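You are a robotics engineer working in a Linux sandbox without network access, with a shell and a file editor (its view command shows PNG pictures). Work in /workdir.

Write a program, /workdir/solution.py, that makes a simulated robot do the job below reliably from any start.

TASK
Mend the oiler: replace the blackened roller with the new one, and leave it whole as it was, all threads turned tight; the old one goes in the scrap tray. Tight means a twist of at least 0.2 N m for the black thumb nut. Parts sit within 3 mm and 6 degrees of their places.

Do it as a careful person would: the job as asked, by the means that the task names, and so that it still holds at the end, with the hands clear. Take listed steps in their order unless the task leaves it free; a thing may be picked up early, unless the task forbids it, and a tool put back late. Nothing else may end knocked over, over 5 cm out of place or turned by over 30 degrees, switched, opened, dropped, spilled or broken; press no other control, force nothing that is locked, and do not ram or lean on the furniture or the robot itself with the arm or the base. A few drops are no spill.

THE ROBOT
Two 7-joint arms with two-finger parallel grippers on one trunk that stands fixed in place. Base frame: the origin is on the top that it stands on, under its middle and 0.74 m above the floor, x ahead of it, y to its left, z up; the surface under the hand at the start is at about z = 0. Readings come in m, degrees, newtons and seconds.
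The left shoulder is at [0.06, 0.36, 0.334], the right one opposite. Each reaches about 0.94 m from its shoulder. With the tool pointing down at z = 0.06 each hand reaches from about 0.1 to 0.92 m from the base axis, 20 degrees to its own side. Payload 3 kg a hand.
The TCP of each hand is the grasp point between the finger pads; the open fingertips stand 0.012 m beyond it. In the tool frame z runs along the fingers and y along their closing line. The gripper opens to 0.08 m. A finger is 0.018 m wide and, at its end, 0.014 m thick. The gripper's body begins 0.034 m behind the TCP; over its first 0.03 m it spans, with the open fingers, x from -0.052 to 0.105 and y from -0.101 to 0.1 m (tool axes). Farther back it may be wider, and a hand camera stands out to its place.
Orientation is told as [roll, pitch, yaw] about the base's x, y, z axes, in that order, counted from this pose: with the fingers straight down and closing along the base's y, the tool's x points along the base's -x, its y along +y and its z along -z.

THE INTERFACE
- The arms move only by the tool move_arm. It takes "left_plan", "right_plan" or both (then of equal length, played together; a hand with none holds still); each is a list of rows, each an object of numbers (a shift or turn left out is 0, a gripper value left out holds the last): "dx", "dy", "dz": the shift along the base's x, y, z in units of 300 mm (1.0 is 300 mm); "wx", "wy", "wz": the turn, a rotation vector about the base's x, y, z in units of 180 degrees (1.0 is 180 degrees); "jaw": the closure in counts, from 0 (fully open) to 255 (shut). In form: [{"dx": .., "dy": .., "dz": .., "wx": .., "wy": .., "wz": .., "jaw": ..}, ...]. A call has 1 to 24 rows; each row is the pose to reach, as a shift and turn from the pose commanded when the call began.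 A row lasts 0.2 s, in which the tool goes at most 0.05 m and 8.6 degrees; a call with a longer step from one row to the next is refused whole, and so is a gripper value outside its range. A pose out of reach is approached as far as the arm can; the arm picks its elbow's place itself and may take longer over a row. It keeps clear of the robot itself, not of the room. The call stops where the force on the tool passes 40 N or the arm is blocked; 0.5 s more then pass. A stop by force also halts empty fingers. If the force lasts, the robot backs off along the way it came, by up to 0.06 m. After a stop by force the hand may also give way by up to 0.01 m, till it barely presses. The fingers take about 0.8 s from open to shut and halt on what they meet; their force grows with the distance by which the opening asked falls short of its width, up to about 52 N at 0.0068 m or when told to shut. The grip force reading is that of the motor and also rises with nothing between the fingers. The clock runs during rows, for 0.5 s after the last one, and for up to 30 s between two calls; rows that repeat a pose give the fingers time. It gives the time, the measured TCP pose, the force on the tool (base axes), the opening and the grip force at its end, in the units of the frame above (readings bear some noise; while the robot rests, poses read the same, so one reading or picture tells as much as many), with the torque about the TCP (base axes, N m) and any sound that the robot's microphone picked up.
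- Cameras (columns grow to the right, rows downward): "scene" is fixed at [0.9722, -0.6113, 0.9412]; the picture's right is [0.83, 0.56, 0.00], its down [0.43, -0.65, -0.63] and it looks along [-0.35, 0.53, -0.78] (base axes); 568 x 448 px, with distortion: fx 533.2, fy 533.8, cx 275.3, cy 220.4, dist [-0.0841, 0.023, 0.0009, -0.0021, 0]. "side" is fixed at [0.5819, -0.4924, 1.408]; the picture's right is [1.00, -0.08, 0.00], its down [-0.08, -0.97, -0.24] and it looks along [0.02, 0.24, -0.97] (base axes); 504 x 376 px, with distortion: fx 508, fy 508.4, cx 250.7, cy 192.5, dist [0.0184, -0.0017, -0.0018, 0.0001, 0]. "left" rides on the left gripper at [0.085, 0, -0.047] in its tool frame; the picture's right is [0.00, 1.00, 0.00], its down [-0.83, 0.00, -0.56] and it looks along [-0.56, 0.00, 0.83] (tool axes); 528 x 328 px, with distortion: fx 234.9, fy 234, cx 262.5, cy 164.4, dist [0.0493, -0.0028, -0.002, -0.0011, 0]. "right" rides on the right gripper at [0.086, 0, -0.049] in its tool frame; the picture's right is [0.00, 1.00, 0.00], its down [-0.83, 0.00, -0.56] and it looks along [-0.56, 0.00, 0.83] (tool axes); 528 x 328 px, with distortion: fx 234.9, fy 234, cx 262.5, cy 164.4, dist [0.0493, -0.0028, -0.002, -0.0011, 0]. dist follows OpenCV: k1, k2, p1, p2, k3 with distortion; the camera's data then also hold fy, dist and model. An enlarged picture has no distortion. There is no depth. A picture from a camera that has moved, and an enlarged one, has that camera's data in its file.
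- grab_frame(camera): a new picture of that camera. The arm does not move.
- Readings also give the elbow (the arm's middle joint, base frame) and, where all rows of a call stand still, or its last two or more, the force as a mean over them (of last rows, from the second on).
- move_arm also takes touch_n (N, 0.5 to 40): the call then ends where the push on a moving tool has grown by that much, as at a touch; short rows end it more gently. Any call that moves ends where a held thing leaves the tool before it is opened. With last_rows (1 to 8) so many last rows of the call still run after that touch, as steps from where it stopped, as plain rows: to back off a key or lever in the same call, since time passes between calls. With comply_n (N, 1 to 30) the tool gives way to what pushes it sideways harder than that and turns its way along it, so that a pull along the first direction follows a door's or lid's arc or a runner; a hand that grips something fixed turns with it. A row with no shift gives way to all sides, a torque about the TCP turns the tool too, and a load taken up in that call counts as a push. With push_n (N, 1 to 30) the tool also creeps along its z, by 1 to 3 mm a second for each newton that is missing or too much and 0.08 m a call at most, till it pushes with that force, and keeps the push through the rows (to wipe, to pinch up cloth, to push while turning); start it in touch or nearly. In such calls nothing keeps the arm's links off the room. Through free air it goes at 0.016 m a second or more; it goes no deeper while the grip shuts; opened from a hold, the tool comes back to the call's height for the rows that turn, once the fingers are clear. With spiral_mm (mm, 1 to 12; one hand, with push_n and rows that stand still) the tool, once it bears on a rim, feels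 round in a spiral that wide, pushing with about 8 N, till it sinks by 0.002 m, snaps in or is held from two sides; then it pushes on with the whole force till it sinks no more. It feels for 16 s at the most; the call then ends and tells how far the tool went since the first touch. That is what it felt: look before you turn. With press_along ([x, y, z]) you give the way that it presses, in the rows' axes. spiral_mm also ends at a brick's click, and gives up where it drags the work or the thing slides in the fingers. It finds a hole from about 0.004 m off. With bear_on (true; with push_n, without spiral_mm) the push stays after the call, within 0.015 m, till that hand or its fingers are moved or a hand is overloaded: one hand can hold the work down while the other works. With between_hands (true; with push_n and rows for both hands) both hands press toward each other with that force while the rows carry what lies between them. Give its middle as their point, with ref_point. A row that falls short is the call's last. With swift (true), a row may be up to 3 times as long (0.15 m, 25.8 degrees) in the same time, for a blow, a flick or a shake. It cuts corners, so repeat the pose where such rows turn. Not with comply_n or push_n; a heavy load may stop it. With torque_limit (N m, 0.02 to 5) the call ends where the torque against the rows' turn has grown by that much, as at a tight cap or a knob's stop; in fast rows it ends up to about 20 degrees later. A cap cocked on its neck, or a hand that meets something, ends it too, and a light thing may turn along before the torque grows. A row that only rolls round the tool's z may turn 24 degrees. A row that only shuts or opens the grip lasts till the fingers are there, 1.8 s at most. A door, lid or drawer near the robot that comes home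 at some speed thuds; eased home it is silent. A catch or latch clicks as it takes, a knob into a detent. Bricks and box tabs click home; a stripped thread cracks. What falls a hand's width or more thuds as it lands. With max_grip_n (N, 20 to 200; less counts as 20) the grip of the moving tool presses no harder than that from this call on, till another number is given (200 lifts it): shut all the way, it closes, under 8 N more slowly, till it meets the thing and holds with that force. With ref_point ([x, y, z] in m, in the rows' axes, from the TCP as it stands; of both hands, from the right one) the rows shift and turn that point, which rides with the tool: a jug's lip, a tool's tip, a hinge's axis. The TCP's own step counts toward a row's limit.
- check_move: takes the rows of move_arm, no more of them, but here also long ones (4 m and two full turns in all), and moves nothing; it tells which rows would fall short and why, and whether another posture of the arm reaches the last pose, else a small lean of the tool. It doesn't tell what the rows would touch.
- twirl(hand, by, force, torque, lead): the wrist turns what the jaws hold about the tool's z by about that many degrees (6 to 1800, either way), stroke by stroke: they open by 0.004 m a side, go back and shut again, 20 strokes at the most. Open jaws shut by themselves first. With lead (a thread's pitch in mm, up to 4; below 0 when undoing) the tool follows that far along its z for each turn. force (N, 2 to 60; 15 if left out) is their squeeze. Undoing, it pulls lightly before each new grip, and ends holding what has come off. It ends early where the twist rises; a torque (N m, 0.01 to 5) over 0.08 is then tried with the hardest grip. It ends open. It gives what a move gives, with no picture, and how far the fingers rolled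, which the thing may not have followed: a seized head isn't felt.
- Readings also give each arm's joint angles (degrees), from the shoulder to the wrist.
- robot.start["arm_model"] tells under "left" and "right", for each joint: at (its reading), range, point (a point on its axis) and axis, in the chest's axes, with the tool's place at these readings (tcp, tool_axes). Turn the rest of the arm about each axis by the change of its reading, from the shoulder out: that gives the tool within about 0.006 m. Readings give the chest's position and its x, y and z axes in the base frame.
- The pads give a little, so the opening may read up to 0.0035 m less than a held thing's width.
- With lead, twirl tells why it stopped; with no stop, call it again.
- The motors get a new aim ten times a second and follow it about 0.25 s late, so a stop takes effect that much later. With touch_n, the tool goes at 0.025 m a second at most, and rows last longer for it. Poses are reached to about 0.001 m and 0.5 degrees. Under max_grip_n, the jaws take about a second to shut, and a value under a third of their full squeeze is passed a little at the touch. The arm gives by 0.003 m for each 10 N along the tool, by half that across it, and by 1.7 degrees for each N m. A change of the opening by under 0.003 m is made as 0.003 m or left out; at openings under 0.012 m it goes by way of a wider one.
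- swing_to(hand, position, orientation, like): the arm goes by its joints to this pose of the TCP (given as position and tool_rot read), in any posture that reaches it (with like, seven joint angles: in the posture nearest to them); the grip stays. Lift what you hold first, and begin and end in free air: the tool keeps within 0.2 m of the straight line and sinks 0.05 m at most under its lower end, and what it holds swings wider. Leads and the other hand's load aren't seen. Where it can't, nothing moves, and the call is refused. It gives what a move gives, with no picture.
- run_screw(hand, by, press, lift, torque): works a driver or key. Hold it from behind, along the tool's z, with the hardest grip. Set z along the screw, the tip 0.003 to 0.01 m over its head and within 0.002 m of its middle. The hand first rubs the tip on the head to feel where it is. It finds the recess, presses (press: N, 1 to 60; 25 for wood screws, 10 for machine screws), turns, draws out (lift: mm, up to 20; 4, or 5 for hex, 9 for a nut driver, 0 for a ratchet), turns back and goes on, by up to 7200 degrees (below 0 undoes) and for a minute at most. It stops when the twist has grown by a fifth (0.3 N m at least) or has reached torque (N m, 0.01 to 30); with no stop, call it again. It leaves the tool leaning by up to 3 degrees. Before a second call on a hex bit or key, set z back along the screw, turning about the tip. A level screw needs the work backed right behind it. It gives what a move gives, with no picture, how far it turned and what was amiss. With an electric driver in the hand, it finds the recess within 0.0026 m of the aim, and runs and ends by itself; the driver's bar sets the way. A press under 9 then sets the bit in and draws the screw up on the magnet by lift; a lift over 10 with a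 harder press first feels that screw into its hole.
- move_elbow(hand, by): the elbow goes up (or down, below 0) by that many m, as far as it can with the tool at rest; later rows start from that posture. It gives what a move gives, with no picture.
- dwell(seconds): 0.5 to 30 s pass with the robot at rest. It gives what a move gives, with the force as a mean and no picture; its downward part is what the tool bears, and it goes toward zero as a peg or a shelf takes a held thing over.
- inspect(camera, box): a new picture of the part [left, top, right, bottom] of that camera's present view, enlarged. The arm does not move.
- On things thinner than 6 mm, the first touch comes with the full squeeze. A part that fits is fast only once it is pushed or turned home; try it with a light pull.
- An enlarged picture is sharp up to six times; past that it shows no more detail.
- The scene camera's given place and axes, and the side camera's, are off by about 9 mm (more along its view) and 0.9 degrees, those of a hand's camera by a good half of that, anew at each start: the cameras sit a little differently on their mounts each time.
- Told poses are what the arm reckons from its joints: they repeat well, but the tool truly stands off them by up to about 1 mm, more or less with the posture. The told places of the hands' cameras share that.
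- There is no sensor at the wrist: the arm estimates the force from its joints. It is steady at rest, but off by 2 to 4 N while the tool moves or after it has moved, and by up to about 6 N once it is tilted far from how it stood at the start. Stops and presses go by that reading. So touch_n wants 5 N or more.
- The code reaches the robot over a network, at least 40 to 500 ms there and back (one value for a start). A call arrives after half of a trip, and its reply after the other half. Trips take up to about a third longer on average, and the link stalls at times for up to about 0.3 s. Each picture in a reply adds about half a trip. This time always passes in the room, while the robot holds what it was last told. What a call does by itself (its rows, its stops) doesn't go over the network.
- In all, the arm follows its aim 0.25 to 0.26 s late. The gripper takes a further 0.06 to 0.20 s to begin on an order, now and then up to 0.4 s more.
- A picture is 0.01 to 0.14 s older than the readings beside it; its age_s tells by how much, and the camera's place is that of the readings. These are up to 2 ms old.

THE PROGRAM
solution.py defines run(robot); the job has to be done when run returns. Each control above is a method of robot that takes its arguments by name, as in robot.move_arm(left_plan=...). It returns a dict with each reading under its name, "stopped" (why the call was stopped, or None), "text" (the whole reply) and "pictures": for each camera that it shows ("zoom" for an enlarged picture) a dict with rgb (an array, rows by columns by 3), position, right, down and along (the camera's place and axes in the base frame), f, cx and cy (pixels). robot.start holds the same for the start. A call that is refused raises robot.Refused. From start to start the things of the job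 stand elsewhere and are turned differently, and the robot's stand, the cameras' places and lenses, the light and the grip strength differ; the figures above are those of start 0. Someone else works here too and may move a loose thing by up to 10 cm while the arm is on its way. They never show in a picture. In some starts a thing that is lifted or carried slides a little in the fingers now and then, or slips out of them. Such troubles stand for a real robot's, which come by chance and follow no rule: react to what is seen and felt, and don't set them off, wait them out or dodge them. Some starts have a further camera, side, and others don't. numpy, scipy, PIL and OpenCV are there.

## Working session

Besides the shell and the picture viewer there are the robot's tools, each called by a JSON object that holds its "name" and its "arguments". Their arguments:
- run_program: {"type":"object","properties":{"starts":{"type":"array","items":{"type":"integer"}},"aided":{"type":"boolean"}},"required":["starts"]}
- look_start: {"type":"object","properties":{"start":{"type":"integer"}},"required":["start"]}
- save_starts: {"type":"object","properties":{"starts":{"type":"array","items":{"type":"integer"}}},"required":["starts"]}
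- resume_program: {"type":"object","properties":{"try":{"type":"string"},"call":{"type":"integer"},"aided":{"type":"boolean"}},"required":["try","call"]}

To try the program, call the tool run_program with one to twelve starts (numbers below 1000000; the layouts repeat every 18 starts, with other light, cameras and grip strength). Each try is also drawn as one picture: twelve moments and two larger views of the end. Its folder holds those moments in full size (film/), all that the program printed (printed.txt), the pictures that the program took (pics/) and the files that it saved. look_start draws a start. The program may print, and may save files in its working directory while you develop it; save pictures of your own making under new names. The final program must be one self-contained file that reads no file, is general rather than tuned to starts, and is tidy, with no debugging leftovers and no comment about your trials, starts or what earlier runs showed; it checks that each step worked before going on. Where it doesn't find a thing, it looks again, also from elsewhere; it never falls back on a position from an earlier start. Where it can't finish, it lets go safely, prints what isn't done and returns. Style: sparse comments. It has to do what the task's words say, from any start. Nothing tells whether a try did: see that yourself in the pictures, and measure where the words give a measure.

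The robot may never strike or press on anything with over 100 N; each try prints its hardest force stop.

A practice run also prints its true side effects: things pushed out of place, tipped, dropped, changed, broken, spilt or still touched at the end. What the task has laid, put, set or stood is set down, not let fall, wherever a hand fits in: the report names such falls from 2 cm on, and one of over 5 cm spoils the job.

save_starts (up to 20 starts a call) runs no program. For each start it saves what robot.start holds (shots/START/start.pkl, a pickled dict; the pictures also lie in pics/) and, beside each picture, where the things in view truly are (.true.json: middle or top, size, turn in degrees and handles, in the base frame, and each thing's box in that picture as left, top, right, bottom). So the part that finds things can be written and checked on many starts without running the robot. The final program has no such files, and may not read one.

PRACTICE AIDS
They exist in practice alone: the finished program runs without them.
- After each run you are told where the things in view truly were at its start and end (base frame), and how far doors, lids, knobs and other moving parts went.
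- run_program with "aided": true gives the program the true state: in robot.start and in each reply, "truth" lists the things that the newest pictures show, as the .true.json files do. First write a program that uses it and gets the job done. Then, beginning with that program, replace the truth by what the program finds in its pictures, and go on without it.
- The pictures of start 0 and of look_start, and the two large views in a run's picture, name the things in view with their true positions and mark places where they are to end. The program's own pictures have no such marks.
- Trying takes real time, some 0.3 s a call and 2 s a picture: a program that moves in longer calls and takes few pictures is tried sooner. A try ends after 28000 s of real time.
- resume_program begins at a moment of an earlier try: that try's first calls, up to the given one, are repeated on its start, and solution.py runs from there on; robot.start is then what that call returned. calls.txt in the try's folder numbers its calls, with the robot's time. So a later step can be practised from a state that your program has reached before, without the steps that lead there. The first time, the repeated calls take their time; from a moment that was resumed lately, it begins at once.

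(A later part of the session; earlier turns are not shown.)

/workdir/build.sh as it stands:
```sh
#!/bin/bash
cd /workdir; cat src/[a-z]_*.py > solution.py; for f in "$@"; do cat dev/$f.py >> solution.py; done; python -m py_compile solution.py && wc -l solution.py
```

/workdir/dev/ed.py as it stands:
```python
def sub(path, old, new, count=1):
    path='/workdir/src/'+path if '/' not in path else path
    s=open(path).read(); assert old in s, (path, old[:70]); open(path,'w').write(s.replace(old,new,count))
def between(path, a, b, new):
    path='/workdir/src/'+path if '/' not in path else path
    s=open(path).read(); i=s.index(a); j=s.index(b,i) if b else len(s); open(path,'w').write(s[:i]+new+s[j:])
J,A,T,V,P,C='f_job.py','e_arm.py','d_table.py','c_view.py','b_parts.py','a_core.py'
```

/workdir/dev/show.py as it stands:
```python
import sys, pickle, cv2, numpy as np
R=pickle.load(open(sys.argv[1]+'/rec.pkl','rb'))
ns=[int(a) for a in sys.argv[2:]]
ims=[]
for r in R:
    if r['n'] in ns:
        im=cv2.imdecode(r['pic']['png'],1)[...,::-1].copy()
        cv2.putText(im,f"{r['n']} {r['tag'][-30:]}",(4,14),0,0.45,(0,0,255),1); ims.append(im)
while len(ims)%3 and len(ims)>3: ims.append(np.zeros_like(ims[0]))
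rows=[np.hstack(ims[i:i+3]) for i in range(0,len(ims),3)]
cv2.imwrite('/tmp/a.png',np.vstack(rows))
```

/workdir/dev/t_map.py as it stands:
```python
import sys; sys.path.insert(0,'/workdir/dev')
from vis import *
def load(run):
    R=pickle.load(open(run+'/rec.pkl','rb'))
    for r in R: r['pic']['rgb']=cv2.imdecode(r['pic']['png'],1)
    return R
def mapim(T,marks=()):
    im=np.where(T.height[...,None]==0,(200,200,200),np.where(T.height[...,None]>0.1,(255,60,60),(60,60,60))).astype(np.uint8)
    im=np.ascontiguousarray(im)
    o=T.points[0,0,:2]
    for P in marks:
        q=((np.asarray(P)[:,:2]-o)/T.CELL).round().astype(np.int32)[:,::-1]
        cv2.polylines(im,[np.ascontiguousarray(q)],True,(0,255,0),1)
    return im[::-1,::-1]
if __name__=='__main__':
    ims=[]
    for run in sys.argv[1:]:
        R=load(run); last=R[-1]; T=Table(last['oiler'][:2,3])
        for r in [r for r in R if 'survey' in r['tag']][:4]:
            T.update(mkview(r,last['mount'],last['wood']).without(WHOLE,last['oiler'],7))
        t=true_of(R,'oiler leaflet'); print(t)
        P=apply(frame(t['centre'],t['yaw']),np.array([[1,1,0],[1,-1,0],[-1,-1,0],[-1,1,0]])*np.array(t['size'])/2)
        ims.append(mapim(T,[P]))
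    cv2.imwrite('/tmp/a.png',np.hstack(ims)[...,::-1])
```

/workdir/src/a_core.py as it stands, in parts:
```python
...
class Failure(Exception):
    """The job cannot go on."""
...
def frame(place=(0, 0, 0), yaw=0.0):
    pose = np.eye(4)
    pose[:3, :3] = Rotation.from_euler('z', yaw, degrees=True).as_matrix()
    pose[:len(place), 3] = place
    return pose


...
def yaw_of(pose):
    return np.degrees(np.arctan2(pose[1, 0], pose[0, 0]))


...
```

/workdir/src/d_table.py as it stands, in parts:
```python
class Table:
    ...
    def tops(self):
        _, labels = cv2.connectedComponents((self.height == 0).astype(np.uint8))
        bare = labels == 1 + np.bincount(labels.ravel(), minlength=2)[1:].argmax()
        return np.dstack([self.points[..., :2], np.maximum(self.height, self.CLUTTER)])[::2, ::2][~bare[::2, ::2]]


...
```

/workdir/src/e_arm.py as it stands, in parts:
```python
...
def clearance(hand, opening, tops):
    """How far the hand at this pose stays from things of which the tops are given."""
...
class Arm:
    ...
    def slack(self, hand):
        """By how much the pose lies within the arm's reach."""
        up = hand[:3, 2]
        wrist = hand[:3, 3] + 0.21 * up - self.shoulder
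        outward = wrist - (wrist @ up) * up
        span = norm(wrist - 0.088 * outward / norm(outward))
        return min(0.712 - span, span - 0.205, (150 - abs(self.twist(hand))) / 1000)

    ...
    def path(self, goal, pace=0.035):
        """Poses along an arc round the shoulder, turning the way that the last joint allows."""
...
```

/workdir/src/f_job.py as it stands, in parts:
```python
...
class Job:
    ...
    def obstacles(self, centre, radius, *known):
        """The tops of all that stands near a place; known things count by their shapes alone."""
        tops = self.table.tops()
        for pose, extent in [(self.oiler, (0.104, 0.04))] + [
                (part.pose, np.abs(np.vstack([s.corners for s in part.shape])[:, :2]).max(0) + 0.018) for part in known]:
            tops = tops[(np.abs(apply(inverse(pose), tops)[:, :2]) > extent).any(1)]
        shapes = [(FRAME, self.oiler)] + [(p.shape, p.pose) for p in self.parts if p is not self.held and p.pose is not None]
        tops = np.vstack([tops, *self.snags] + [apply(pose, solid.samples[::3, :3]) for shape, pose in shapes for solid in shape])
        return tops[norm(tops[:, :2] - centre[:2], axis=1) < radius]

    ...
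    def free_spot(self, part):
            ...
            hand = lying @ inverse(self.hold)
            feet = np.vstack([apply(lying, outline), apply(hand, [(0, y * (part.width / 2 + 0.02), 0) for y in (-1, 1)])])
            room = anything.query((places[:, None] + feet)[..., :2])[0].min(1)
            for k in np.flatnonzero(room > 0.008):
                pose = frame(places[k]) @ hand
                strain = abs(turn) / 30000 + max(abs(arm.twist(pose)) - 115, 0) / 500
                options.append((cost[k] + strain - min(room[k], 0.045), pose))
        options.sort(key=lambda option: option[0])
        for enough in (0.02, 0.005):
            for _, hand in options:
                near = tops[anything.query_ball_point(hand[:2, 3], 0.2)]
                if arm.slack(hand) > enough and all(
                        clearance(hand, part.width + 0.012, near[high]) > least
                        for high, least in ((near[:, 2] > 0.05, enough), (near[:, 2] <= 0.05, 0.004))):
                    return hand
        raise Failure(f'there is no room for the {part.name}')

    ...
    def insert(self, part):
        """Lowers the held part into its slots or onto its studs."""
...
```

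```bash
cd /workdir; python - <<'E'
import sys; sys.path.insert(0,'dev')
from ed import *
sub(J,"(self.oiler, (0.104, 0.04))","(self.oiler, (0.115, 0.051))")
between(J,"        for enough in (0.02, 0.005):","        raise Failure(f'there is no room","""        centred = self.hold @ frame((0, 0, part.grasp), -yaw_of(self.hold))
        for enough in (0.02, 0.005):
            for _, hand in options:
                near = tops[anything.query_ball_point(hand[:2, 3], 0.2)]
                high = near[:, 2] > 0.05
                if all(min(arm.slack(pose), clearance(pose, part.width + 0.012, near[high])) > enough
                       and clearance(pose, part.width + 0.012, near[~high]) > 0.004 for pose in (hand, hand @ centred)):
                    return hand
""")
E
python dev/t_park.py $(seq 0 17) | cut -c1-90; ./build.sh hook
```

```text
 0 bla:0/12/0,6 RE bla:180/4/32,3 >3 new:180/12/0,6 >7 yel:180/8/0,6 >9 wic:0/8/0,6 >16 br
 1 bla:180/12/0,6 >6 new:0/16/0,3 >3 yel:0/8/0,6 >9 wic:180/8/0,6 >16 bri:90/0/0,6 >12 fir
 2 bla:180/12/0,6 >6 new:0/12/0,6 >8 yel:0/8/0,6 >9 wic:0/8/0,6 >16 bri:90/0/0,6 >12 fir:-
 3 bla:0/12/0,6 >6 new:180/36/32,0 RE new:180/12/0,6 >7 yel:0/8/0,6 >9 wic:0/8/0,6 >16 bri
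 4 bla:0/12/0,6 RE bla:180/16/22,6 >3 new:0/12/0,4 >8 yel:180/8/0,6 >9 wic:0/8/0,6 >16 bri
 5 bla:0/12/0,6 >6 new:0/12/0,6 >8 yel:180/8/0,6 >9 wic:180/8/0,6 >16 bri:90/0/0,6 >12 fir
 6 bla:0/12/0,6 >6 new:0/36/0,4 RE new:0/12/0,6 >8 yel:180/8/0,6 >9 wic:180/8/0,6 >16 bri:
 7 bla:180/12/0,6 RE bla:0/16/22,6 >3 new:180/24/0,4 RE new:180/12/0,6 >7 yel:180/12/0,6 >
 8 bla:180/12/0,6 RE bla:180/8/12,6 >4 new:0/36/32,1 RE new:0/8/0,5 >5 yel:0/8/0,6 >9 wic:
 9 bla:0/12/0,6 >6 new:180/20/0,1 RE new:180/12/0,6 >7 yel:0/8/0,6 >9 wic:180/8/0,6 >16 br
10 bla:180/12/0,6 >6 new:0/12/0,6 >8 yel:180/8/0,6 >9 wic:180/8/0,6 >16 bri:90/0/0,6 >12 f
11 bla:0/12/0,6 >6 new:0/36/12,4 RE new:0/12/0,5 >7 yel:180/8/0,6 >9 wic:180/8/0,6 >16 bri
12 bla:0/12/0,6 RE bla:0/16/22,6 >3 new:180/12/0,-7 >8 yel:180/8/0,6 >9 wic:180/8/0,6 >16 
13 bla:0/8/0,5 RE bla:0/24/22,6 >3 new:0/36/0,5 RE new:0/12/0,6 >8 yel:0/8/0,6 >9 wic:180/
14 bla:180/8/0,3 >6 new:0/12/0,6 >8 yel:180/8/0,6 >9 wic:180/8/0,6 >16 bri:-90/0/0,6 >12 f
15 bla:0/12/0,6 >6 new:0/32/0,6 RE new:0/12/0,6 >8 yel:0/8/0,6 >9 wic:0/8/0,6 >16 bri:90/0
16 bla:0/12/0,6 >6 new:0/12/0,6 >8 yel:180/8/0,6 >9 wic:180/8/0,6 >16 bri:90/0/0,6 >12 fir
17 bla:180/12/0,6 >6 new:180/8/0,-7 >5 yel:180/8/0,6 >9 wic:180/8/0,6 >16 bri:90/0/0,6 >12
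1074 solution.py
```

{"name": "run_program", "arguments": {"starts": [20,22,24,25,26,27,29,30,31,32,33,37], "aided": true}}

```text
start 20: the program ran to its end; ended at 708 s after 360 calls; force stops 0; side effects: none; picture: runs/013_start20/film.png
truly, at the start (base frame, m): new roller middle [0.607, -0.323, 0.015], turned 15.0 degrees; yellow upper roller middle [0.5, -0.145, 0.06], turned 0.0 degrees; oiler bridge middle [0.5, -0.145, 0.115], turned 0.0 degrees; black thumb nut middle [0.443, -0.163, 0.107], turned 0.0 degrees; black thumb nut middle [0.557, -0.127, 0.107], turned 0.0 degrees; blackened roller middle [0.5, -0.145, 0.03], turned 0.0 degrees; scrap tray top [0.765, -0.03, 0.004], turned 0.0 degrees; oiler leaflet middle [0.595, 0.244, 0.133], turned 13.0 degrees; wooden roller rest middle [0.696, -0.276, 0.016], turned -4.0 degrees
truly, at the end (base frame, m): new roller middle [0.5, -0.145, 0.03], turned 0.0 degrees; yellow upper roller middle [0.501, -0.145, 0.06], turned 0.0 degrees; oiler bridge middle [0.5, -0.145, 0.115], turned 0.0 degrees; black thumb nut middle [0.443, -0.163, 0.107], turned -53.0 degrees; black thumb nut middle [0.557, -0.127, 0.107], turned 19.0 degrees; blackened roller middle [0.765, -0.029, 0.019], turned 0.0 degrees; scrap tray top [0.765, -0.03, 0.004], turned 0.0 degrees; grey parts tray middle [0.235, -0.075, 0.008], turned 0.0 degrees; wooden roller rest middle [0.696, -0.276, 0.016], turned -4.0 degrees
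end 360 708.4

start 22: the program ran to its end; ended at 717 s after 387 calls; force stops 0; side effects: none; picture: runs/013_start22/film.png
truly, at the start (base frame, m): new roller middle [0.56, -0.07, 0.015], turned -165.0 degrees; yellow upper roller middle [0.6, -0.145, 0.06], turned 0.0 degrees; red wick bar middle [0.6, -0.145, 0.082], turned 0.0 degrees; oiler bridge middle [0.6, -0.145, 0.115], turned 0.0 degrees; black thumb nut middle [0.543, -0.163, 0.107], turned 0.0 degrees; black thumb nut middle [0.657, -0.127, 0.107], turned 0.0 degrees; blackened roller middle [0.6, -0.145, 0.03], turned 0.0 degrees; scrap tray top [0.865, -0.03, 0.004], turned 0.0 degrees; oiler leaflet middle [0.475, 0.226, 0.133], turned -10.0 degrees; grey parts tray middle [0.335, -0.075, 0.008], turned 0.0 degrees
truly, at the end (base frame, m): new roller middle [0.601, -0.145, 0.03], turned 180.0 degrees; yellow upper roller middle [0.6, -0.145, 0.06], turned 0.0 degrees; oiler bridge middle [0.6, -0.145, 0.115], turned 0.0 degrees; black thumb nut middle [0.543, -0.163, 0.107], turned -80.0 degrees; black thumb nut middle [0.657, -0.127, 0.107], turned 81.0 degrees; blackened roller middle [0.855, -0.028, 0.019], turned 0.0 degrees; scrap tray top [0.865, -0.03, 0.004], turned 0.0 degrees; grey parts tray middle [0.335, -0.075, 0.008], turned 0.0 degrees; wooden roller rest middle [0.84, -0.16, 0.016], turned 0.0 degrees; oiler leaflet middle [0.475, 0.226, 0.133], turned -10.0 degrees
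[142 310.5] Trying again: the blackened roller needs another grip
[259 486.7] Trying again: the second thumb nut did not go in
[332 613.6] Trying again: the first thumb nut did not go in
end 387 717.4

start 24: the program ran to its end; ended at 373 s after 138 calls; force stops 0; side effects: none; picture: runs/013_start24/film.png
truly, at the start (base frame, m): new roller middle [0.582, -0.203, 0.015], turned 5.0 degrees; yellow upper roller middle [0.5, -0.145, 0.06], turned 0.0 degrees; red wick bar middle [0.5, -0.145, 0.082], turned 0.0 degrees; oiler bridge middle [0.5, -0.145, 0.115], turned 0.0 degrees; black thumb nut middle [0.443, -0.163, 0.107], turned 0.0 degrees; black thumb nut middle [0.557, -0.127, 0.107], turned 0.0 degrees; blackened roller middle [0.5, -0.145, 0.03], turned 0.0 degrees; scrap tray top [0.765, -0.03, 0.004], turned 0.0 degrees; oiler leaflet middle [0.505, 0.209, 0.133], turned -4.0 degrees
truly, at the end (base frame, m): new roller middle [0.582, -0.203, 0.015], turned 4.0 degrees; yellow upper roller middle [0.5, -0.145, 0.06], turned 0.0 degrees; red wick bar middle [0.5, -0.145, 0.082], turned 0.0 degrees; oiler bridge middle [0.651, -0.279, 0.02], turned 85.0 degrees; black thumb nut middle [0.499, -0.309, 0.007], turned -130.0 degrees; black thumb nut middle [0.59, -0.294, 0.007], turned -174.0 degrees; blackened roller middle [0.5, -0.145, 0.03], turned 0.0 degrees; scrap tray top [0.765, -0.03, 0.004], turned 0.0 degrees
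[97 270.5] Trying again: stopped in row 6 (right hand): the held thing left the tool; the commanded pose is now the measu
[138 372.5] Not done: the bridge was not found
end 138 372.5

start 25: the program ran to its end; ended at 788 s after 411 calls; force stops 0; side effects: none; picture: runs/013_start25/film.png
truly, at the start (base frame, m): new roller middle [0.677, -0.231, 0.015], turned -145.0 degrees; yellow upper roller middle [0.6, -0.145, 0.06], turned 0.0 degrees; red wick bar middle [0.6, -0.145, 0.082], turned 0.0 degrees; oiler bridge middle [0.6, -0.145, 0.115], turned 0.0 degrees; black thumb nut middle [0.543, -0.163, 0.107], turned 0.0 degrees; black thumb nut middle [0.657, -0.127, 0.107], turned 0.0 degrees; blackened roller middle [0.6, -0.145, 0.03], turned 0.0 degrees; scrap tray top [0.865, -0.03, 0.004], turned 0.0 degrees; oiler leaflet middle [0.662, 0.199, 0.133], turned 10.0 degrees; grey parts tray middle [0.335, -0.075, 0.008], turned 0.0 degrees; scrap tray middle [0.865, -0.03, 0.015], turned 0.0 degrees
truly, at the end (base frame, m): new roller middle [0.601, -0.145, 0.03], turned -180.0 degrees; yellow upper roller middle [0.6, -0.145, 0.06], turned 0.0 degrees; red wick bar middle [0.6, -0.145, 0.082], turned 0.0 degrees; oiler bridge middle [0.599, -0.145, 0.115], turned 0.0 degrees; black thumb nut middle [0.543, -0.163, 0.107], turned 160.0 degrees; black thumb nut middle [0.657, -0.127, 0.107], turned 78.0 degrees; blackened roller middle [0.854, -0.03, 0.019], turned -180.0 degrees; scrap tray top [0.865, -0.03, 0.004], turned 0.0 degrees; grey parts tray middle [0.335, -0.075, 0.008], turned 0.0 degrees; wooden roller rest middle [0.84, -0.16, 0.016], turned 0.0 degrees; oiler leaflet middle [0.662, 0.199, 0.133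], turned 10.0 degrees
[142 317.6] Trying again: the blackened roller needs another grip
[182 390.2] Trying again: the new roller needs another grip
[288 551.7] Trying again: the second thumb nut did not go in
[358 682.0] Trying again: the first thumb nut did not go in
end 411 788.1

start 26: the program ran to its end; ended at 368 s after 177 calls; force stops 0; side effects: wj oiler new is still touched; picture: runs/013_start26/film.png
truly, at the start (base frame, m): new roller middle [0.581, -0.211, 0.015], turned -11.0 degrees; yellow upper roller middle [0.55, -0.145, 0.06], turned 0.0 degrees; red wick bar middle [0.55, -0.145, 0.082], turned 0.0 degrees; oiler bridge middle [0.55, -0.145, 0.115], turned 0.0 degrees; black thumb nut middle [0.493, -0.163, 0.107], turned 0.0 degrees; black thumb nut middle [0.607, -0.127, 0.107], turned 0.0 degrees; blackened roller middle [0.55, -0.145, 0.03], turned 0.0 degrees; scrap tray top [0.815, -0.03, 0.004], turned 0.0 degrees; oiler leaflet middle [0.465, 0.169, 0.133], turned 0.0 degrees; scrap tray middle [0.815, -0.03, 0.015], turned 0.0 degrees; grey parts tray middle [0.285, -0.075, 0.008], turned 0.0 degrees; wooden roller rest middle [0.79, -0.16, 0.016], turned 0.0 degrees
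truly, at the end (base frame, m): new roller middle [0.581, -0.211, 0.161], turned -11.0 degrees; yellow upper roller middle [0.791, -0.295, 0.015], turned -90.0 degrees; red wick bar middle [0.386, -0.296, 0.008], turned -45.0 degrees; oiler bridge middle [0.596, -0.31, 0.023], turned 0.0 degrees; black thumb nut middle [0.475, -0.296, 0.007], turned -84.0 degrees; black thumb nut middle [0.716, -0.265, 0.007], turned -38.0 degrees; blackened roller middle [0.805, -0.028, 0.019], turned -180.0 degrees; scrap tray top [0.815, -0.03, 0.004], turned 0.0 degrees; wooden roller rest middle [0.79, -0.16, 0.016], turned 0.0 degrees; scrap tray middle [0.815, -0.03, 0.015], turned 0.0 degrees; grey parts tray middle [0.285, -0.075, 0.008], turned 0.0 degrees; oiler leaflet middle [0.465, 0.169, 0.133], turned 0.0 degrees
[140 308.1] Trying again: the blackened roller needs another grip
[177 367.6] Not done: there is no room for the new roller
end 177 367.6

start 27: the program ran to its end; ended at 819 s after 421 calls; force stops 0; side effects: none; picture: runs/013_start27/film.png
truly, at the start (base frame, m): new roller middle [0.575, -0.063, 0.015], turned 143.0 degrees; yellow upper roller middle [0.5, -0.145, 0.06], turned 0.0 degrees; red wick bar middle [0.5, -0.145, 0.082], turned 0.0 degrees; oiler bridge middle [0.5, -0.145, 0.115], turned 0.0 degrees; black thumb nut middle [0.443, -0.163, 0.107], turned 0.0 degrees; black thumb nut middle [0.557, -0.127, 0.107], turned 0.0 degrees; blackened roller middle [0.5, -0.145, 0.03], turned 0.0 degrees; scrap tray top [0.765, -0.03, 0.004], turned 0.0 degrees; oiler leaflet middle [0.518, 0.227, 0.133], turned 11.0 degrees; wooden roller rest middle [0.74, -0.16, 0.016], turned 0.0 degrees; grey parts tray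 middle [0.235, -0.075, 0.008], turned 0.0 degrees
truly, at the end (base frame, m): new roller middle [0.501, -0.145, 0.03], turned 0.0 degrees; yellow upper roller middle [0.5, -0.145, 0.06], turned 0.0 degrees; red wick bar middle [0.5, -0.145, 0.082], turned 0.0 degrees; oiler bridge middle [0.5, -0.145, 0.115], turned 0.0 degrees; black thumb nut middle [0.443, -0.163, 0.107], turned -51.0 degrees; black thumb nut middle [0.557, -0.127, 0.107], turned -68.0 degrees; blackened roller middle [0.758, -0.028, 0.019], turned 0.0 degrees; scrap tray top [0.765, -0.03, 0.004], turned 0.0 degrees; grey parts tray middle [0.235, -0.075, 0.008], turned 0.0 degrees; wooden roller rest middle [0.74, -0.16, 0.016], turned 0.0 degrees; oiler leaflet middle [0.518, 0.227, 0.133], turned 11.0 degrees
[167 377.8] Trying again: the new roller needs another grip
[175 385.9] Trying again: the new roller has been moved
[202 433.7] Trying again: the new roller needs another grip
[296 575.9] Trying again: the second thumb nut did not go in
[367 710.9] Trying again: the first thumb nut did not go in
end 421 818.9

start 29: the program ran to its end; ended at 759 s after 362 calls; force stops 0; side effects: none; picture: runs/013_start29/film.png
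truly, at the start (base frame, m): new roller middle [0.727, -0.219, 0.015], turned 24.0 degrees; yellow upper roller middle [0.45, -0.145, 0.06], turned 0.0 degrees; oiler bridge middle [0.45, -0.145, 0.115], turned 0.0 degrees; black thumb nut middle [0.393, -0.163, 0.107], turned 0.0 degrees; black thumb nut middle [0.507, -0.127, 0.107], turned 0.0 degrees; blackened roller middle [0.45, -0.145, 0.03], turned 0.0 degrees; scrap tray top [0.715, -0.03, 0.004], turned 0.0 degrees; oiler leaflet middle [0.333, 0.175, 0.133], turned 2.0 degrees; scrap tray middle [0.715, -0.03, 0.015], turned 0.0 degrees; wooden roller rest middle [0.722, -0.153, 0.016], turned -3.0 degrees
truly, at the end (base frame, m): new roller middle [0.45, -0.145, 0.03], turned 0.0 degrees; yellow upper roller middle [0.45, -0.145, 0.06], turned 0.0 degrees; oiler bridge middle [0.45, -0.145, 0.115], turned 0.0 degrees; black thumb nut middle [0.393, -0.163, 0.107], turned -81.0 degrees; black thumb nut middle [0.507, -0.127, 0.107], turned -40.0 degrees; blackened roller middle [0.715, -0.029, 0.019], turned 0.0 degrees; scrap tray top [0.715, -0.03, 0.004], turned 0.0 degrees; grey parts tray middle [0.185, -0.075, 0.008], turned 0.0 degrees; oiler leaflet middle [0.333, 0.175, 0.133], turned 2.0 degrees; wooden roller rest middle [0.722, -0.153, 0.016], turned -3.0 degrees
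[310 647.7] Trying again: the first thumb nut did not go in
end 362 759.0

start 30: the program ran to its end; ended at 745 s after 375 calls; force stops 0; side effects: none; picture: runs/013_start30/film.png
truly, at the start (base frame, m): new roller middle [0.818, -0.334, 0.015], turned -119.0 degrees; yellow upper roller middle [0.6, -0.145, 0.06], turned 0.0 degrees; red wick bar middle [0.6, -0.145, 0.082], turned 0.0 degrees; oiler bridge middle [0.6, -0.145, 0.115], turned 0.0 degrees; black thumb nut middle [0.543, -0.163, 0.107], turned 0.0 degrees; black thumb nut middle [0.657, -0.127, 0.107], turned 0.0 degrees; blackened roller middle [0.6, -0.145, 0.03], turned 0.0 degrees; scrap tray top [0.865, -0.03, 0.004], turned 0.0 degrees; oiler leaflet middle [0.672, 0.222, 0.133], turned -20.0 degrees; scrap tray middle [0.865, -0.03, 0.015], turned 0.0 degrees; grey parts tray middle [0.335, -0.075, 0.008], turned 0.0 degrees; wooden roller rest middle [0.741, -0.294, 0.016], turned 14.0 degrees
truly, at the end (base frame, m): new roller middle [0.601, -0.145, 0.03], turned 180.0 degrees; yellow upper roller middle [0.6, -0.145, 0.06], turned 0.0 degrees; oiler bridge middle [0.6, -0.144, 0.115], turned 0.0 degrees; black thumb nut middle [0.543, -0.163, 0.107], turned 132.0 degrees; black thumb nut middle [0.657, -0.127, 0.107], turned -10.0 degrees; blackened roller middle [0.855, -0.029, 0.019], turned 0.0 degrees; scrap tray top [0.865, -0.03, 0.004], turned 0.0 degrees; grey parts tray middle [0.335, -0.075, 0.008], turned 0.0 degrees; wooden roller rest middle [0.741, -0.294, 0.016], turned 14.0 degrees
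[149 335.8] Trying again: the blackened roller needs another grip
end 375 744.6

start 31: the program ran to its end; ended at 716 s after 391 calls; force stops 0; side effects: none; picture: runs/013_start31/film.png
truly, at the start (base frame, m): new roller middle [0.632, -0.064, 0.015], turned 31.0 degrees; yellow upper roller middle [0.6, -0.145, 0.06], turned 0.0 degrees; red wick bar middle [0.6, -0.145, 0.082], turned 0.0 degrees; oiler bridge middle [0.6, -0.145, 0.115], turned 0.0 degrees; black thumb nut middle [0.543, -0.163, 0.107], turned 0.0 degrees; black thumb nut middle [0.657, -0.127, 0.107], turned 0.0 degrees; blackened roller middle [0.6, -0.145, 0.03], turned 0.0 degrees; scrap tray top [0.865, -0.03, 0.004], turned 0.0 degrees; oiler leaflet middle [0.674, 0.2, 0.133], turned -1.0 degrees
truly, at the end (base frame, m): new roller middle [0.599, -0.145, 0.03], turned 0.0 degrees; yellow upper roller middle [0.6, -0.145, 0.06], turned 0.0 degrees; red wick bar middle [0.6, -0.145, 0.082], turned 0.0 degrees; oiler bridge middle [0.599, -0.145, 0.115], turned 0.0 degrees; black thumb nut middle [0.543, -0.163, 0.107], turned 9.0 degrees; black thumb nut middle [0.657, -0.127, 0.107], turned 79.0 degrees; blackened roller middle [0.854, -0.029, 0.019], turned 0.0 degrees; scrap tray top [0.865, -0.03, 0.004], turned 0.0 degrees; grey parts tray middle [0.335, -0.075, 0.008], turned 0.0 degrees; wooden roller rest middle [0.84, -0.16, 0.016], turned 0.0 degrees; oiler leaflet middle [0.674, 0.2, 0.133], turned -1.0 degrees
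[145 306.8] Trying again: the blackened roller needs another grip
[185 373.5] Trying again: the new roller needs another grip
end 391 715.5

start 32: the program ran to its end; ended at 699 s after 373 calls; force stops 0; side effects: none; picture: runs/013_start32/film.png
truly, at the start (base frame, m): new roller middle [0.578, 0.226, 0.015], turned -126.0 degrees; yellow upper roller middle [0.495, 0.15, 0.06], turned 90.0 degrees; red wick bar middle [0.495, 0.15, 0.082], turned 90.0 degrees; oiler bridge middle [0.495, 0.15, 0.115], turned 90.0 degrees; black thumb nut middle [0.513, 0.093, 0.107], turned 90.0 degrees; black thumb nut middle [0.477, 0.207, 0.107], turned 90.0 degrees; blackened roller middle [0.495, 0.15, 0.03], turned 90.0 degrees; scrap tray top [0.38, 0.415, 0.004], turned 90.0 degrees; scrap tray middle [0.38, 0.415, 0.015], turned 90.0 degrees; wooden roller rest middle [0.51, 0.39, 0.016], turned 90.0 degrees; grey parts tray middle [0.425, -0.115, 0.008], turned 90.0 degrees
truly, at the end (base frame, m): new roller middle [0.495, 0.151, 0.03], turned -90.0 degrees; yellow upper roller middle [0.495, 0.149, 0.06], turned 90.0 degrees; oiler bridge middle [0.496, 0.151, 0.115], turned 90.0 degrees; black thumb nut middle [0.513, 0.093, 0.107], turned 133.0 degrees; black thumb nut middle [0.477, 0.207, 0.107], turned 12.0 degrees; blackened roller middle [0.38, 0.404, 0.019], turned 90.0 degrees; scrap tray top [0.38, 0.415, 0.004], turned 90.0 degrees; grey parts tray middle [0.425, -0.115, 0.008], turned 90.0 degrees; oiler leaflet middle [0.166, 0.026, 0.133], turned 92.0 degrees; wooden roller rest middle [0.51, 0.39, 0.016], turned 90.0 degrees
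[320 597.2] Trying again: the first thumb nut did not go in
end 373 699.2

start 33: the program ran to its end; ended at 780 s after 424 calls; force stops 0; side effects: none; picture: runs/013_start33/film.png
truly, at the start (base frame, m): new roller middle [0.619, -0.24, 0.015], turned -37.0 degrees; yellow upper roller middle [0.6, -0.145, 0.06], turned 0.0 degrees; red wick bar middle [0.6, -0.145, 0.082], turned 0.0 degrees; oiler bridge middle [0.6, -0.145, 0.115], turned 0.0 degrees; black thumb nut middle [0.543, -0.163, 0.107], turned 0.0 degrees; black thumb nut middle [0.657, -0.127, 0.107], turned 0.0 degrees; blackened roller middle [0.6, -0.145, 0.03], turned 0.0 degrees; scrap tray top [0.798, -0.058, 0.004], turned -175.0 degrees; oiler leaflet middle [0.657, 0.238, 0.133], turned 4.0 degrees; grey parts tray middle [0.335, -0.075, 0.008], turned 0.0 degrees
truly, at the end (base frame, m): new roller middle [0.6, -0.145, 0.03], turned 180.0 degrees; yellow upper roller middle [0.6, -0.145, 0.06], turned 0.0 degrees; red wick bar middle [0.599, -0.145, 0.082], turned 0.0 degrees; oiler bridge middle [0.601, -0.144, 0.115], turned 0.0 degrees; black thumb nut middle [0.543, -0.163, 0.107], turned 70.0 degrees; black thumb nut middle [0.657, -0.127, 0.107], turned 80.0 degrees; blackened roller middle [0.787, -0.058, 0.019], turned 5.0 degrees; scrap tray top [0.798, -0.058, 0.004], turned -175.0 degrees; grey parts tray middle [0.335, -0.075, 0.008], turned 0.0 degrees; scrap tray middle [0.798, -0.058, 0.015], turned -175.0 degrees; wooden roller rest middle [0.84, -0.16, 0.016], turned 0.0 degrees
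[169 362.4] Trying again: the new roller needs another grip
[228 448.6] Trying again: stopped in row 4 (right hand): the held thing left the tool; the commanded pose is now the measu
[291 538.5] Trying again: the second thumb nut did not go in
[299 547.0] Trying again: the second thumb nut did not go in
[369 675.6] Trying again: the first thumb nut did not go in
end 424 780.1

start 37: the program ran to its end; ended at 834 s after 416 calls; force stops 0; side effects: none; picture: runs/013_start37/film.png
truly, at the start (base frame, m): new roller middle [0.371, 0.229, 0.015], turned -165.0 degrees; yellow upper roller middle [0.6, 0.145, 0.06], turned -180.0 degrees; oiler bridge middle [0.6, 0.145, 0.115], turned 180.0 degrees; black thumb nut middle [0.657, 0.163, 0.107], turned -180.0 degrees; black thumb nut middle [0.543, 0.127, 0.107], turned -180.0 degrees; blackened roller middle [0.6, 0.145, 0.03], turned -180.0 degrees; scrap tray top [0.335, 0.03, 0.004], turned -180.0 degrees; oiler leaflet middle [0.517, -0.231, 0.133], turned 174.0 degrees; wooden roller rest middle [0.36, 0.16, 0.016], turned -180.0 degrees
truly, at the end (base frame, m): new roller middle [0.601, 0.145, 0.03], turned 180.0 degrees; yellow upper roller middle [0.6, 0.145, 0.06], turned -180.0 degrees; oiler bridge middle [0.6, 0.145, 0.115], turned -180.0 degrees; black thumb nut middle [0.657, 0.163, 0.107], turned 161.0 degrees; black thumb nut middle [0.543, 0.127, 0.107], turned -114.0 degrees; blackened roller middle [0.326, 0.028, 0.019], turned -180.0 degrees; scrap tray top [0.335, 0.03, 0.004], turned -180.0 degrees; wooden roller rest middle [0.36, 0.16, 0.016], turned -180.0 degrees; scrap tray middle [0.335, 0.03, 0.015], turned -180.0 degrees; oiler leaflet middle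 [0.517, -0.231, 0.133], turned 174.0 degrees; grey parts tray middle [0.865, 0.075, 0.008], turned -180.0 degrees
[131 316.2] Trying again: stopped in row 7 (left hand): the held thing left the tool; the commanded pose is now the measur
[142 333.3] Trying again: stopped in row 7 (left hand): the held thing left the tool; the commanded pose is now the measur
[264 541.0] Trying again: stopped in row 5 (left hand): the held thing left the tool; the commanded pose is now the measur
[283 571.2] Trying again: the second thumb nut did not go in
[356 713.9] Trying again: the first thumb nut did not go in
[363 722.7] Trying again: the first thumb nut did not go in
end 416 833.7
```

```bash
cd /workdir; grep -h -E "PRINT (twist|nut|scrap|seated)" runs/013_start*/log.txt | awk '{a[$2]=a[$2]" "substr($3,1,4) ($4!=""?"("$4")":"")} END{for(k in a)print k,a[k]}'; grep -h "FIT screw" runs/013_start*/log.txt | sed -E 's/.*delta \[([^,]*), ([^,]*), ([^,]*),.*/\3/' | tr '\n' ' '; echo; for s in 22 33; do grep -E "screw>insert>(lower|go|settle)|check_hold .* nut|did not go" runs/013_start$s/log.txt | tail -n 26 | head -n 18| sed -E 's/ J \[[^]]*\]//; s/move>screw>insert>//; s/STOP.*hand\): the force on the tool/STOP/' | cut -c1-150; echo; done
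```

```text
twist  0.26(0.04) 0.24(0.04) 0.21(0.09) 0.22(0.07) 0.3(-0.16) 0.26(-0.15) 0.23(-0.08) 0.23(-0.04) 0.21(-0.04) 0.32(-0.14) 0.3(-0.01) 0.24(0.02) 0.26(-0.01) 0.25(0.02) 0.25(0.0) 0.29(0.03) 0.24(0.13) 0.22(0.13) 0.26(0.08) 0.33(0.02)
scrap  0.85 0.85 0.85 0.86 0.86 0.83 0.90 0.94 0.88 0.83 0.79
nut  0.86 0.86 0.80 0.82 0.77 0.82 0.83 0.82 0.84 0.85 0.87 0.86 0.83 0.83 0.87 0.84 0.80 0.79 0.75 0.77
seated  0.87 0.92 0.88 0.69 0.89 0.89 0.90 0.67 0.87 0.89 0.85 0.65 0.89 0.88 0.86 0.70 0.86 0.88 0.86 0.69 0.85 0.89 0.82 0.66 0.88 0.90 0.90 0.69 0.89 0.90 0.81 0.78 0.88 0.91 0.83 0.67 0.85 0.86 0.82 0.63
0.2 0.1 0.6 -0.2 0.9 -0.3 0.8 0.1 0.1 -0.3 0.1 0.4 1.1 0.6 -0.0 -0.2 0.7 -0.1 -1.4 -0.7 
   FIT check_hold first thumb nut 0.79 delta [2.0, 0.1, -0.4, -0.0, 0.0, -0.0] err [0.6, 0.0, -0.3] -72.7 true [0.63, -0.264, 0.157] 0
   FIT check_hold second thumb nut 0.8 delta [0.8, -0.6, -0.8, 0.0, 0.0, 0.0] err [1.0, -0.5, -0.4] 15.3 true [0.705, -0.265, 0.157] 0
256 483.7 go [0.6572, -0.127, 0.146] [-0.2, 0.0, -158.5] F [0.7, 0.6, 0.0] Tz 0.03 op 0.0234 45.4 
   FIT check_hold second thumb nut 0.79 delta [-0.2, 0.1, 0.0, 0.0, 0.0, -0.0] err [-0.5, -0.7, -0.6] 14.5 true [0.658, -0.127, 0.139] 0
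258 485.6 lower [0.657, -0.127, 0.1309] [-0.2, 0.0, -158.5] F [0.4, 0.9, -0.1] Tz 0.05 op 0.0234 45.2 STOP changed by as much as was asked; the comman
259 486.7 lower [0.6569, -0.127, 0.1308] [-0.2, 0.0, -158.5] F [0.3, 1.1, -1.5] Tz 0.15 op 0.0234 44.8 STOP changed by as much as was asked; the comma
PRINT Trying again: the second thumb nut did not go in
262 489.9 go [0.6572, -0.1275, 0.1468] [0.5, -0.1, -158.9] F [2.4, 0.8, -1.6] Tz 0.02 op 0.0234 45.2 
   FIT check_hold second thumb nut 0.78 delta [-0.1, 0.5, 0.4, -0.0, 0.0, -0.0] err [0.0, -0.4, 0.6] 15.1 true [0.658, -0.127, 0.139] 1
264 491.3 settle>go [0.6572, -0.1274, 0.1464] [-0.2, 0.1, -158.9] F [1.1, -0.6, -0.5] Tz 0.07 op 0.0234 44.9 
265 492.3 settle>go [0.6561, -0.1271, 0.1464] [-0.2, 0.0, -158.5] F [2.7, 0.8, -1.3] Tz 0.1 op 0.0234 45.0 
266 493.3 settle>go [0.6562, -0.128, 0.1457] [0.5, -0.1, -158.5] F [2.3, 1.1, -1.7] Tz 0.07 op 0.0234 44.9 
267 496.0 lower [0.6563, -0.1274, 0.1206] [0.5, -0.1, -158.5] F [0.1, 0.7, -0.4] Tz 0.04 op 0.0234 45.0 STOP changed by as much as was asked; the comm
328 609.6 go [0.5425, -0.1625, 0.1466] [-0.2, -0.2, -157.7] F [0.7, 0.0, 0.0] Tz 0.11 op 0.0235 44.9 
   FIT check_hold first thumb nut 0.79 delta [0.3, -0.4, -0.0, 0.0, 0.0, -0.0] err [0.2, -0.7, 0.1] -72.7 true [0.542, -0.163, 0.139] 1
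330 610.9 settle>go [0.5442, -0.1625, 0.1465] [-0.1, 0.5, -157.7] F [0.7, 1.4, 0.1] Tz 0.08 op 0.0235 45.2 
331 612.5 lower [0.5448, -0.1632, 0.1319] [-0.1, 0.4, -157.7] F [1.2, 1.4, -0.8] Tz 0.08 op 0.0235 45.0 STOP changed by as much as was asked; the comm
332 613.6 lower [0.5447, -0.1633, 0.1311] [-0.1, 0.4, -157.7] F [-1.6, 1.0, 0.0] Tz 0.06 op 0.0235 45.3 STOP changed by as much as was asked; the comm

PRINT Trying again: the second thumb nut did not go in
294 541.8 go [0.6588, -0.1259, 0.1472] [-0.1, 0.1, -158.7] F [0.9, -0.2, -1.4] Tz 0.03 op 0.0234 49.5 
   FIT check_hold second thumb nut 0.82 delta [-0.1, 0.0, 0.1, 0.0, 0.0, 0.0] err [0.1, -1.3, -0.4] 13.9 true [0.659, -0.126, 0.14] 1
296 543.2 settle>go [0.6585, -0.1274, 0.1469] [0.0, 0.1, -158.7] F [1.2, 0.2, -1.7] Tz 0.03 op 0.0234 50.0 
297 544.3 settle>go [0.6579, -0.1268, 0.1465] [0.0, 0.1, -158.7] F [1.6, 0.2, -1.4] Tz 0.07 op 0.0234 49.9 
298 545.9 lower [0.6583, -0.127, 0.1309] [0.0, 0.1, -158.7] F [1.6, 0.4, -0.1] Tz 0.25 op 0.0234 49.8 STOP changed by as much as was asked; the comman
299 547.0 lower [0.6582, -0.127, 0.1308] [0.0, 0.1, -158.7] F [0.4, 0.8, 0.0] Tz 0.27 op 0.0234 50.1 STOP changed by as much as was asked; the command
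PRINT Trying again: the second thumb nut did not go in
302 550.3 go [0.6582, -0.1267, 0.1471] [0.1, -0.3, -158.7] F [1.2, 2.0, -0.9] Tz 0.17 op 0.0234 49.8 
   FIT check_hold second thumb nut 0.82 delta [-0.1, 0.1, -0.0, 0.0, 0.0, -0.0] err [0.0, -0.8, -0.5] 13.9 true [0.658, -0.127, 0.14] 2
304 551.7 settle>go [0.6591, -0.1274, 0.1465] [0.0, 0.2, -158.7] F [1.0, 0.2, -0.9] Tz 0.09 op 0.0234 50.1 
305 552.8 settle>go [0.6582, -0.1266, 0.1462] [0.0, 0.1, -158.7] F [0.8, 0.4, -0.9] Tz 0.12 op 0.0234 49.3 
306 555.3 lower [0.6573, -0.1272, 0.1204] [0.0, 0.1, -158.7] F [0.5, 0.4, 0.7] Tz 0.32 op 0.0234 49.9 STOP changed by as much as was asked; the comman
364 670.5 go [0.543, -0.1639, 0.146] [-0.3, -0.1, -158.2] F [0.5, 1.1, -0.2] Tz 0.17 op 0.0234 50.3 
   FIT check_hold first thumb nut 0.78 delta [-0.5, -0.4, -0.5, -0.0, 0.0, 0.0] err [-0.4, -0.2, -0.1] -74.0 true [0.543, -0.164, 0.138] 0
366 671.9 settle>go [0.5442, -0.1632, 0.1474] [0.2, 0.0, -157.7] F [1.9, 1.1, -1.3] Tz 0.21 op 0.0234 50.7 
367 672.9 settle>go [0.5435, -0.1623, 0.1475] [0.2, 0.0, -157.7] F [2.2, 0.6, -1.1] Tz 0.23 op 0.0234 50.1 
368 674.5 lower [0.5434, -0.1627, 0.1314] [0.2, 0.0, -157.7] F [0.7, -1.0, -0.4] Tz 0.26 op 0.0234 50.3 STOP changed by as much as was asked; the comm
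```

```bash
cd /workdir; for s in 24 33 37; do grep -B3 -A1 "STOP.*left the tool" runs/013_start$s/log.txt | grep -v -E "PRINT|^--" | sed -E 's/ J \[[^]]*\]//; s/STOP stopped in//; s/\((right|left) hand\).*measured one//' | cut -c1-150; echo; done; python dev/show.py runs/013_start24 $(grep LOOK runs/013_start24/log.txt | awk '$1>97{print $1}' | head -3)
```

```text
94 265.1 move>take>lower [0.4995, -0.1442, 0.1245] [0.2, -0.2, 89.7] F [0.3, -0.4, 0.2] Tz 0.11 op 0.0396 0.0 
95 266.4 move>take>close_on>grip [0.4994, -0.1443, 0.1246] [0.2, -0.2, 89.7] F [-0.1, -0.6, 0.1] Tz 0.13 op 0.0278 40.4 
96 268.2 move>take>rise>go [0.4988, -0.1444, 0.1643] [0.2, -0.2, 89.7] F [-0.7, -0.9, -1.4] Tz -0.22 op 0.0278 39.7 
97 270.5 move>park>travel>go [0.6397, -0.2171, 0.1648] [0.3, -0.3, 89.7] F [-0.3, 0.4, 0.2] Tz -0.1 op 0.0 30.8  row 6 

225 443.1 move>take>settle>go [0.4894, -0.371, 0.0537] [0.2, -0.4, 179.5] F [1.7, 0.7, 0.4] Tz 0.29 op 0.0358 0.1 
226 446.2 move>take>lower [0.4895, -0.371, 0.0144] [0.2, -0.4, 179.5] F [2.7, -0.3, 0.2] Tz 0.34 op 0.0358 0.1 
227 447.4 move>take>close_on>grip [0.4894, -0.371, 0.0144] [0.1, -0.4, 179.5] F [2.8, -0.2, 0.1] Tz 0.33 op 0.0234 49.7 
228 448.6 move>take>rise>go [0.4887, -0.3709, 0.0787] [0.1, -0.3, 179.5] F [1.4, 0.0, -2.4] Tz -0.09 op 0.0 38.1  row 4 

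128 309.4 move>take>settle>go [0.592, 0.1446, 0.1034] [0.2, 0.1, 0.1] F [-1.4, 0.8, 0.0] Tz 0.12 op 0.0422 0.0 
129 312.6 move>take>lower [0.5921, 0.1448, 0.0632] [0.2, 0.2, 0.1] F [-1.4, 0.7, 2.6] Tz 0.22 op 0.0422 0.1 
130 313.9 move>take>close_on>grip [0.5921, 0.1446, 0.0634] [-0.1, -0.1, 0.0] F [0.0, 2.0, 2.7] Tz 0.17 op 0.0288 49.8 
131 316.2 move>take>rise>go [0.5919, 0.1453, 0.1649] [0.0, -0.1, 0.0] F [-1.5, 0.0, 0.5] Tz -0.08 op 0.0 34.6  row 7 
139 326.5 move>take>settle>go [0.5919, 0.1458, 0.1032] [-0.1, -0.1, 0.0] F [-0.6, 0.3, 0.8] Tz 0.04 op 0.0419 0.1 
140 329.8 move>take>lower [0.5926, 0.1464, 0.0626] [-0.1, -0.1, 0.0] F [-2.4, 1.3, 2.0] Tz 0.1 op 0.0419 0.0 
141 331.2 move>take>close_on>grip [0.5923, 0.145, 0.0622] [0.3, 0.2, -0.3] F [-1.9, -1.6, 1.4] Tz -0.14 op 0.0288 49.7 
142 333.3 move>take>rise>go [0.5923, 0.1456, 0.1663] [0.3, 0.2, 0.0] F [-1.6, 2.0, 0.2] Tz 0.04 op 0.0 34.9  row 7 
261 534.8 move>take>settle>go [0.4976, 0.2924, 0.051] [0.0, 0.3, -60.1] F [-0.3, 0.0, 0.0] Tz 0.03 op 0.0368 0.2 
262 538.1 move>take>lower [0.4977, 0.2918, 0.0121] [0.0, 0.3, -60.1] F [-3.0, 0.5, 2.0] Tz 0.02 op 0.0368 0.0  row 12 (left hand): the force on the to
263 539.5 move>take>close_on>grip [0.4978, 0.2918, 0.0121] [0.0, 0.3, -60.1] F [-2.6, 0.3, 1.9] Tz 0.0 op 0.0237 49.9 
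264 541.0 move>take>rise>go [0.4979, 0.2914, 0.0917] [0.1, 0.2, -60.1] F [-0.8, 0.7, 0.4] Tz 0.09 op 0.0 38.3  row 5 
```

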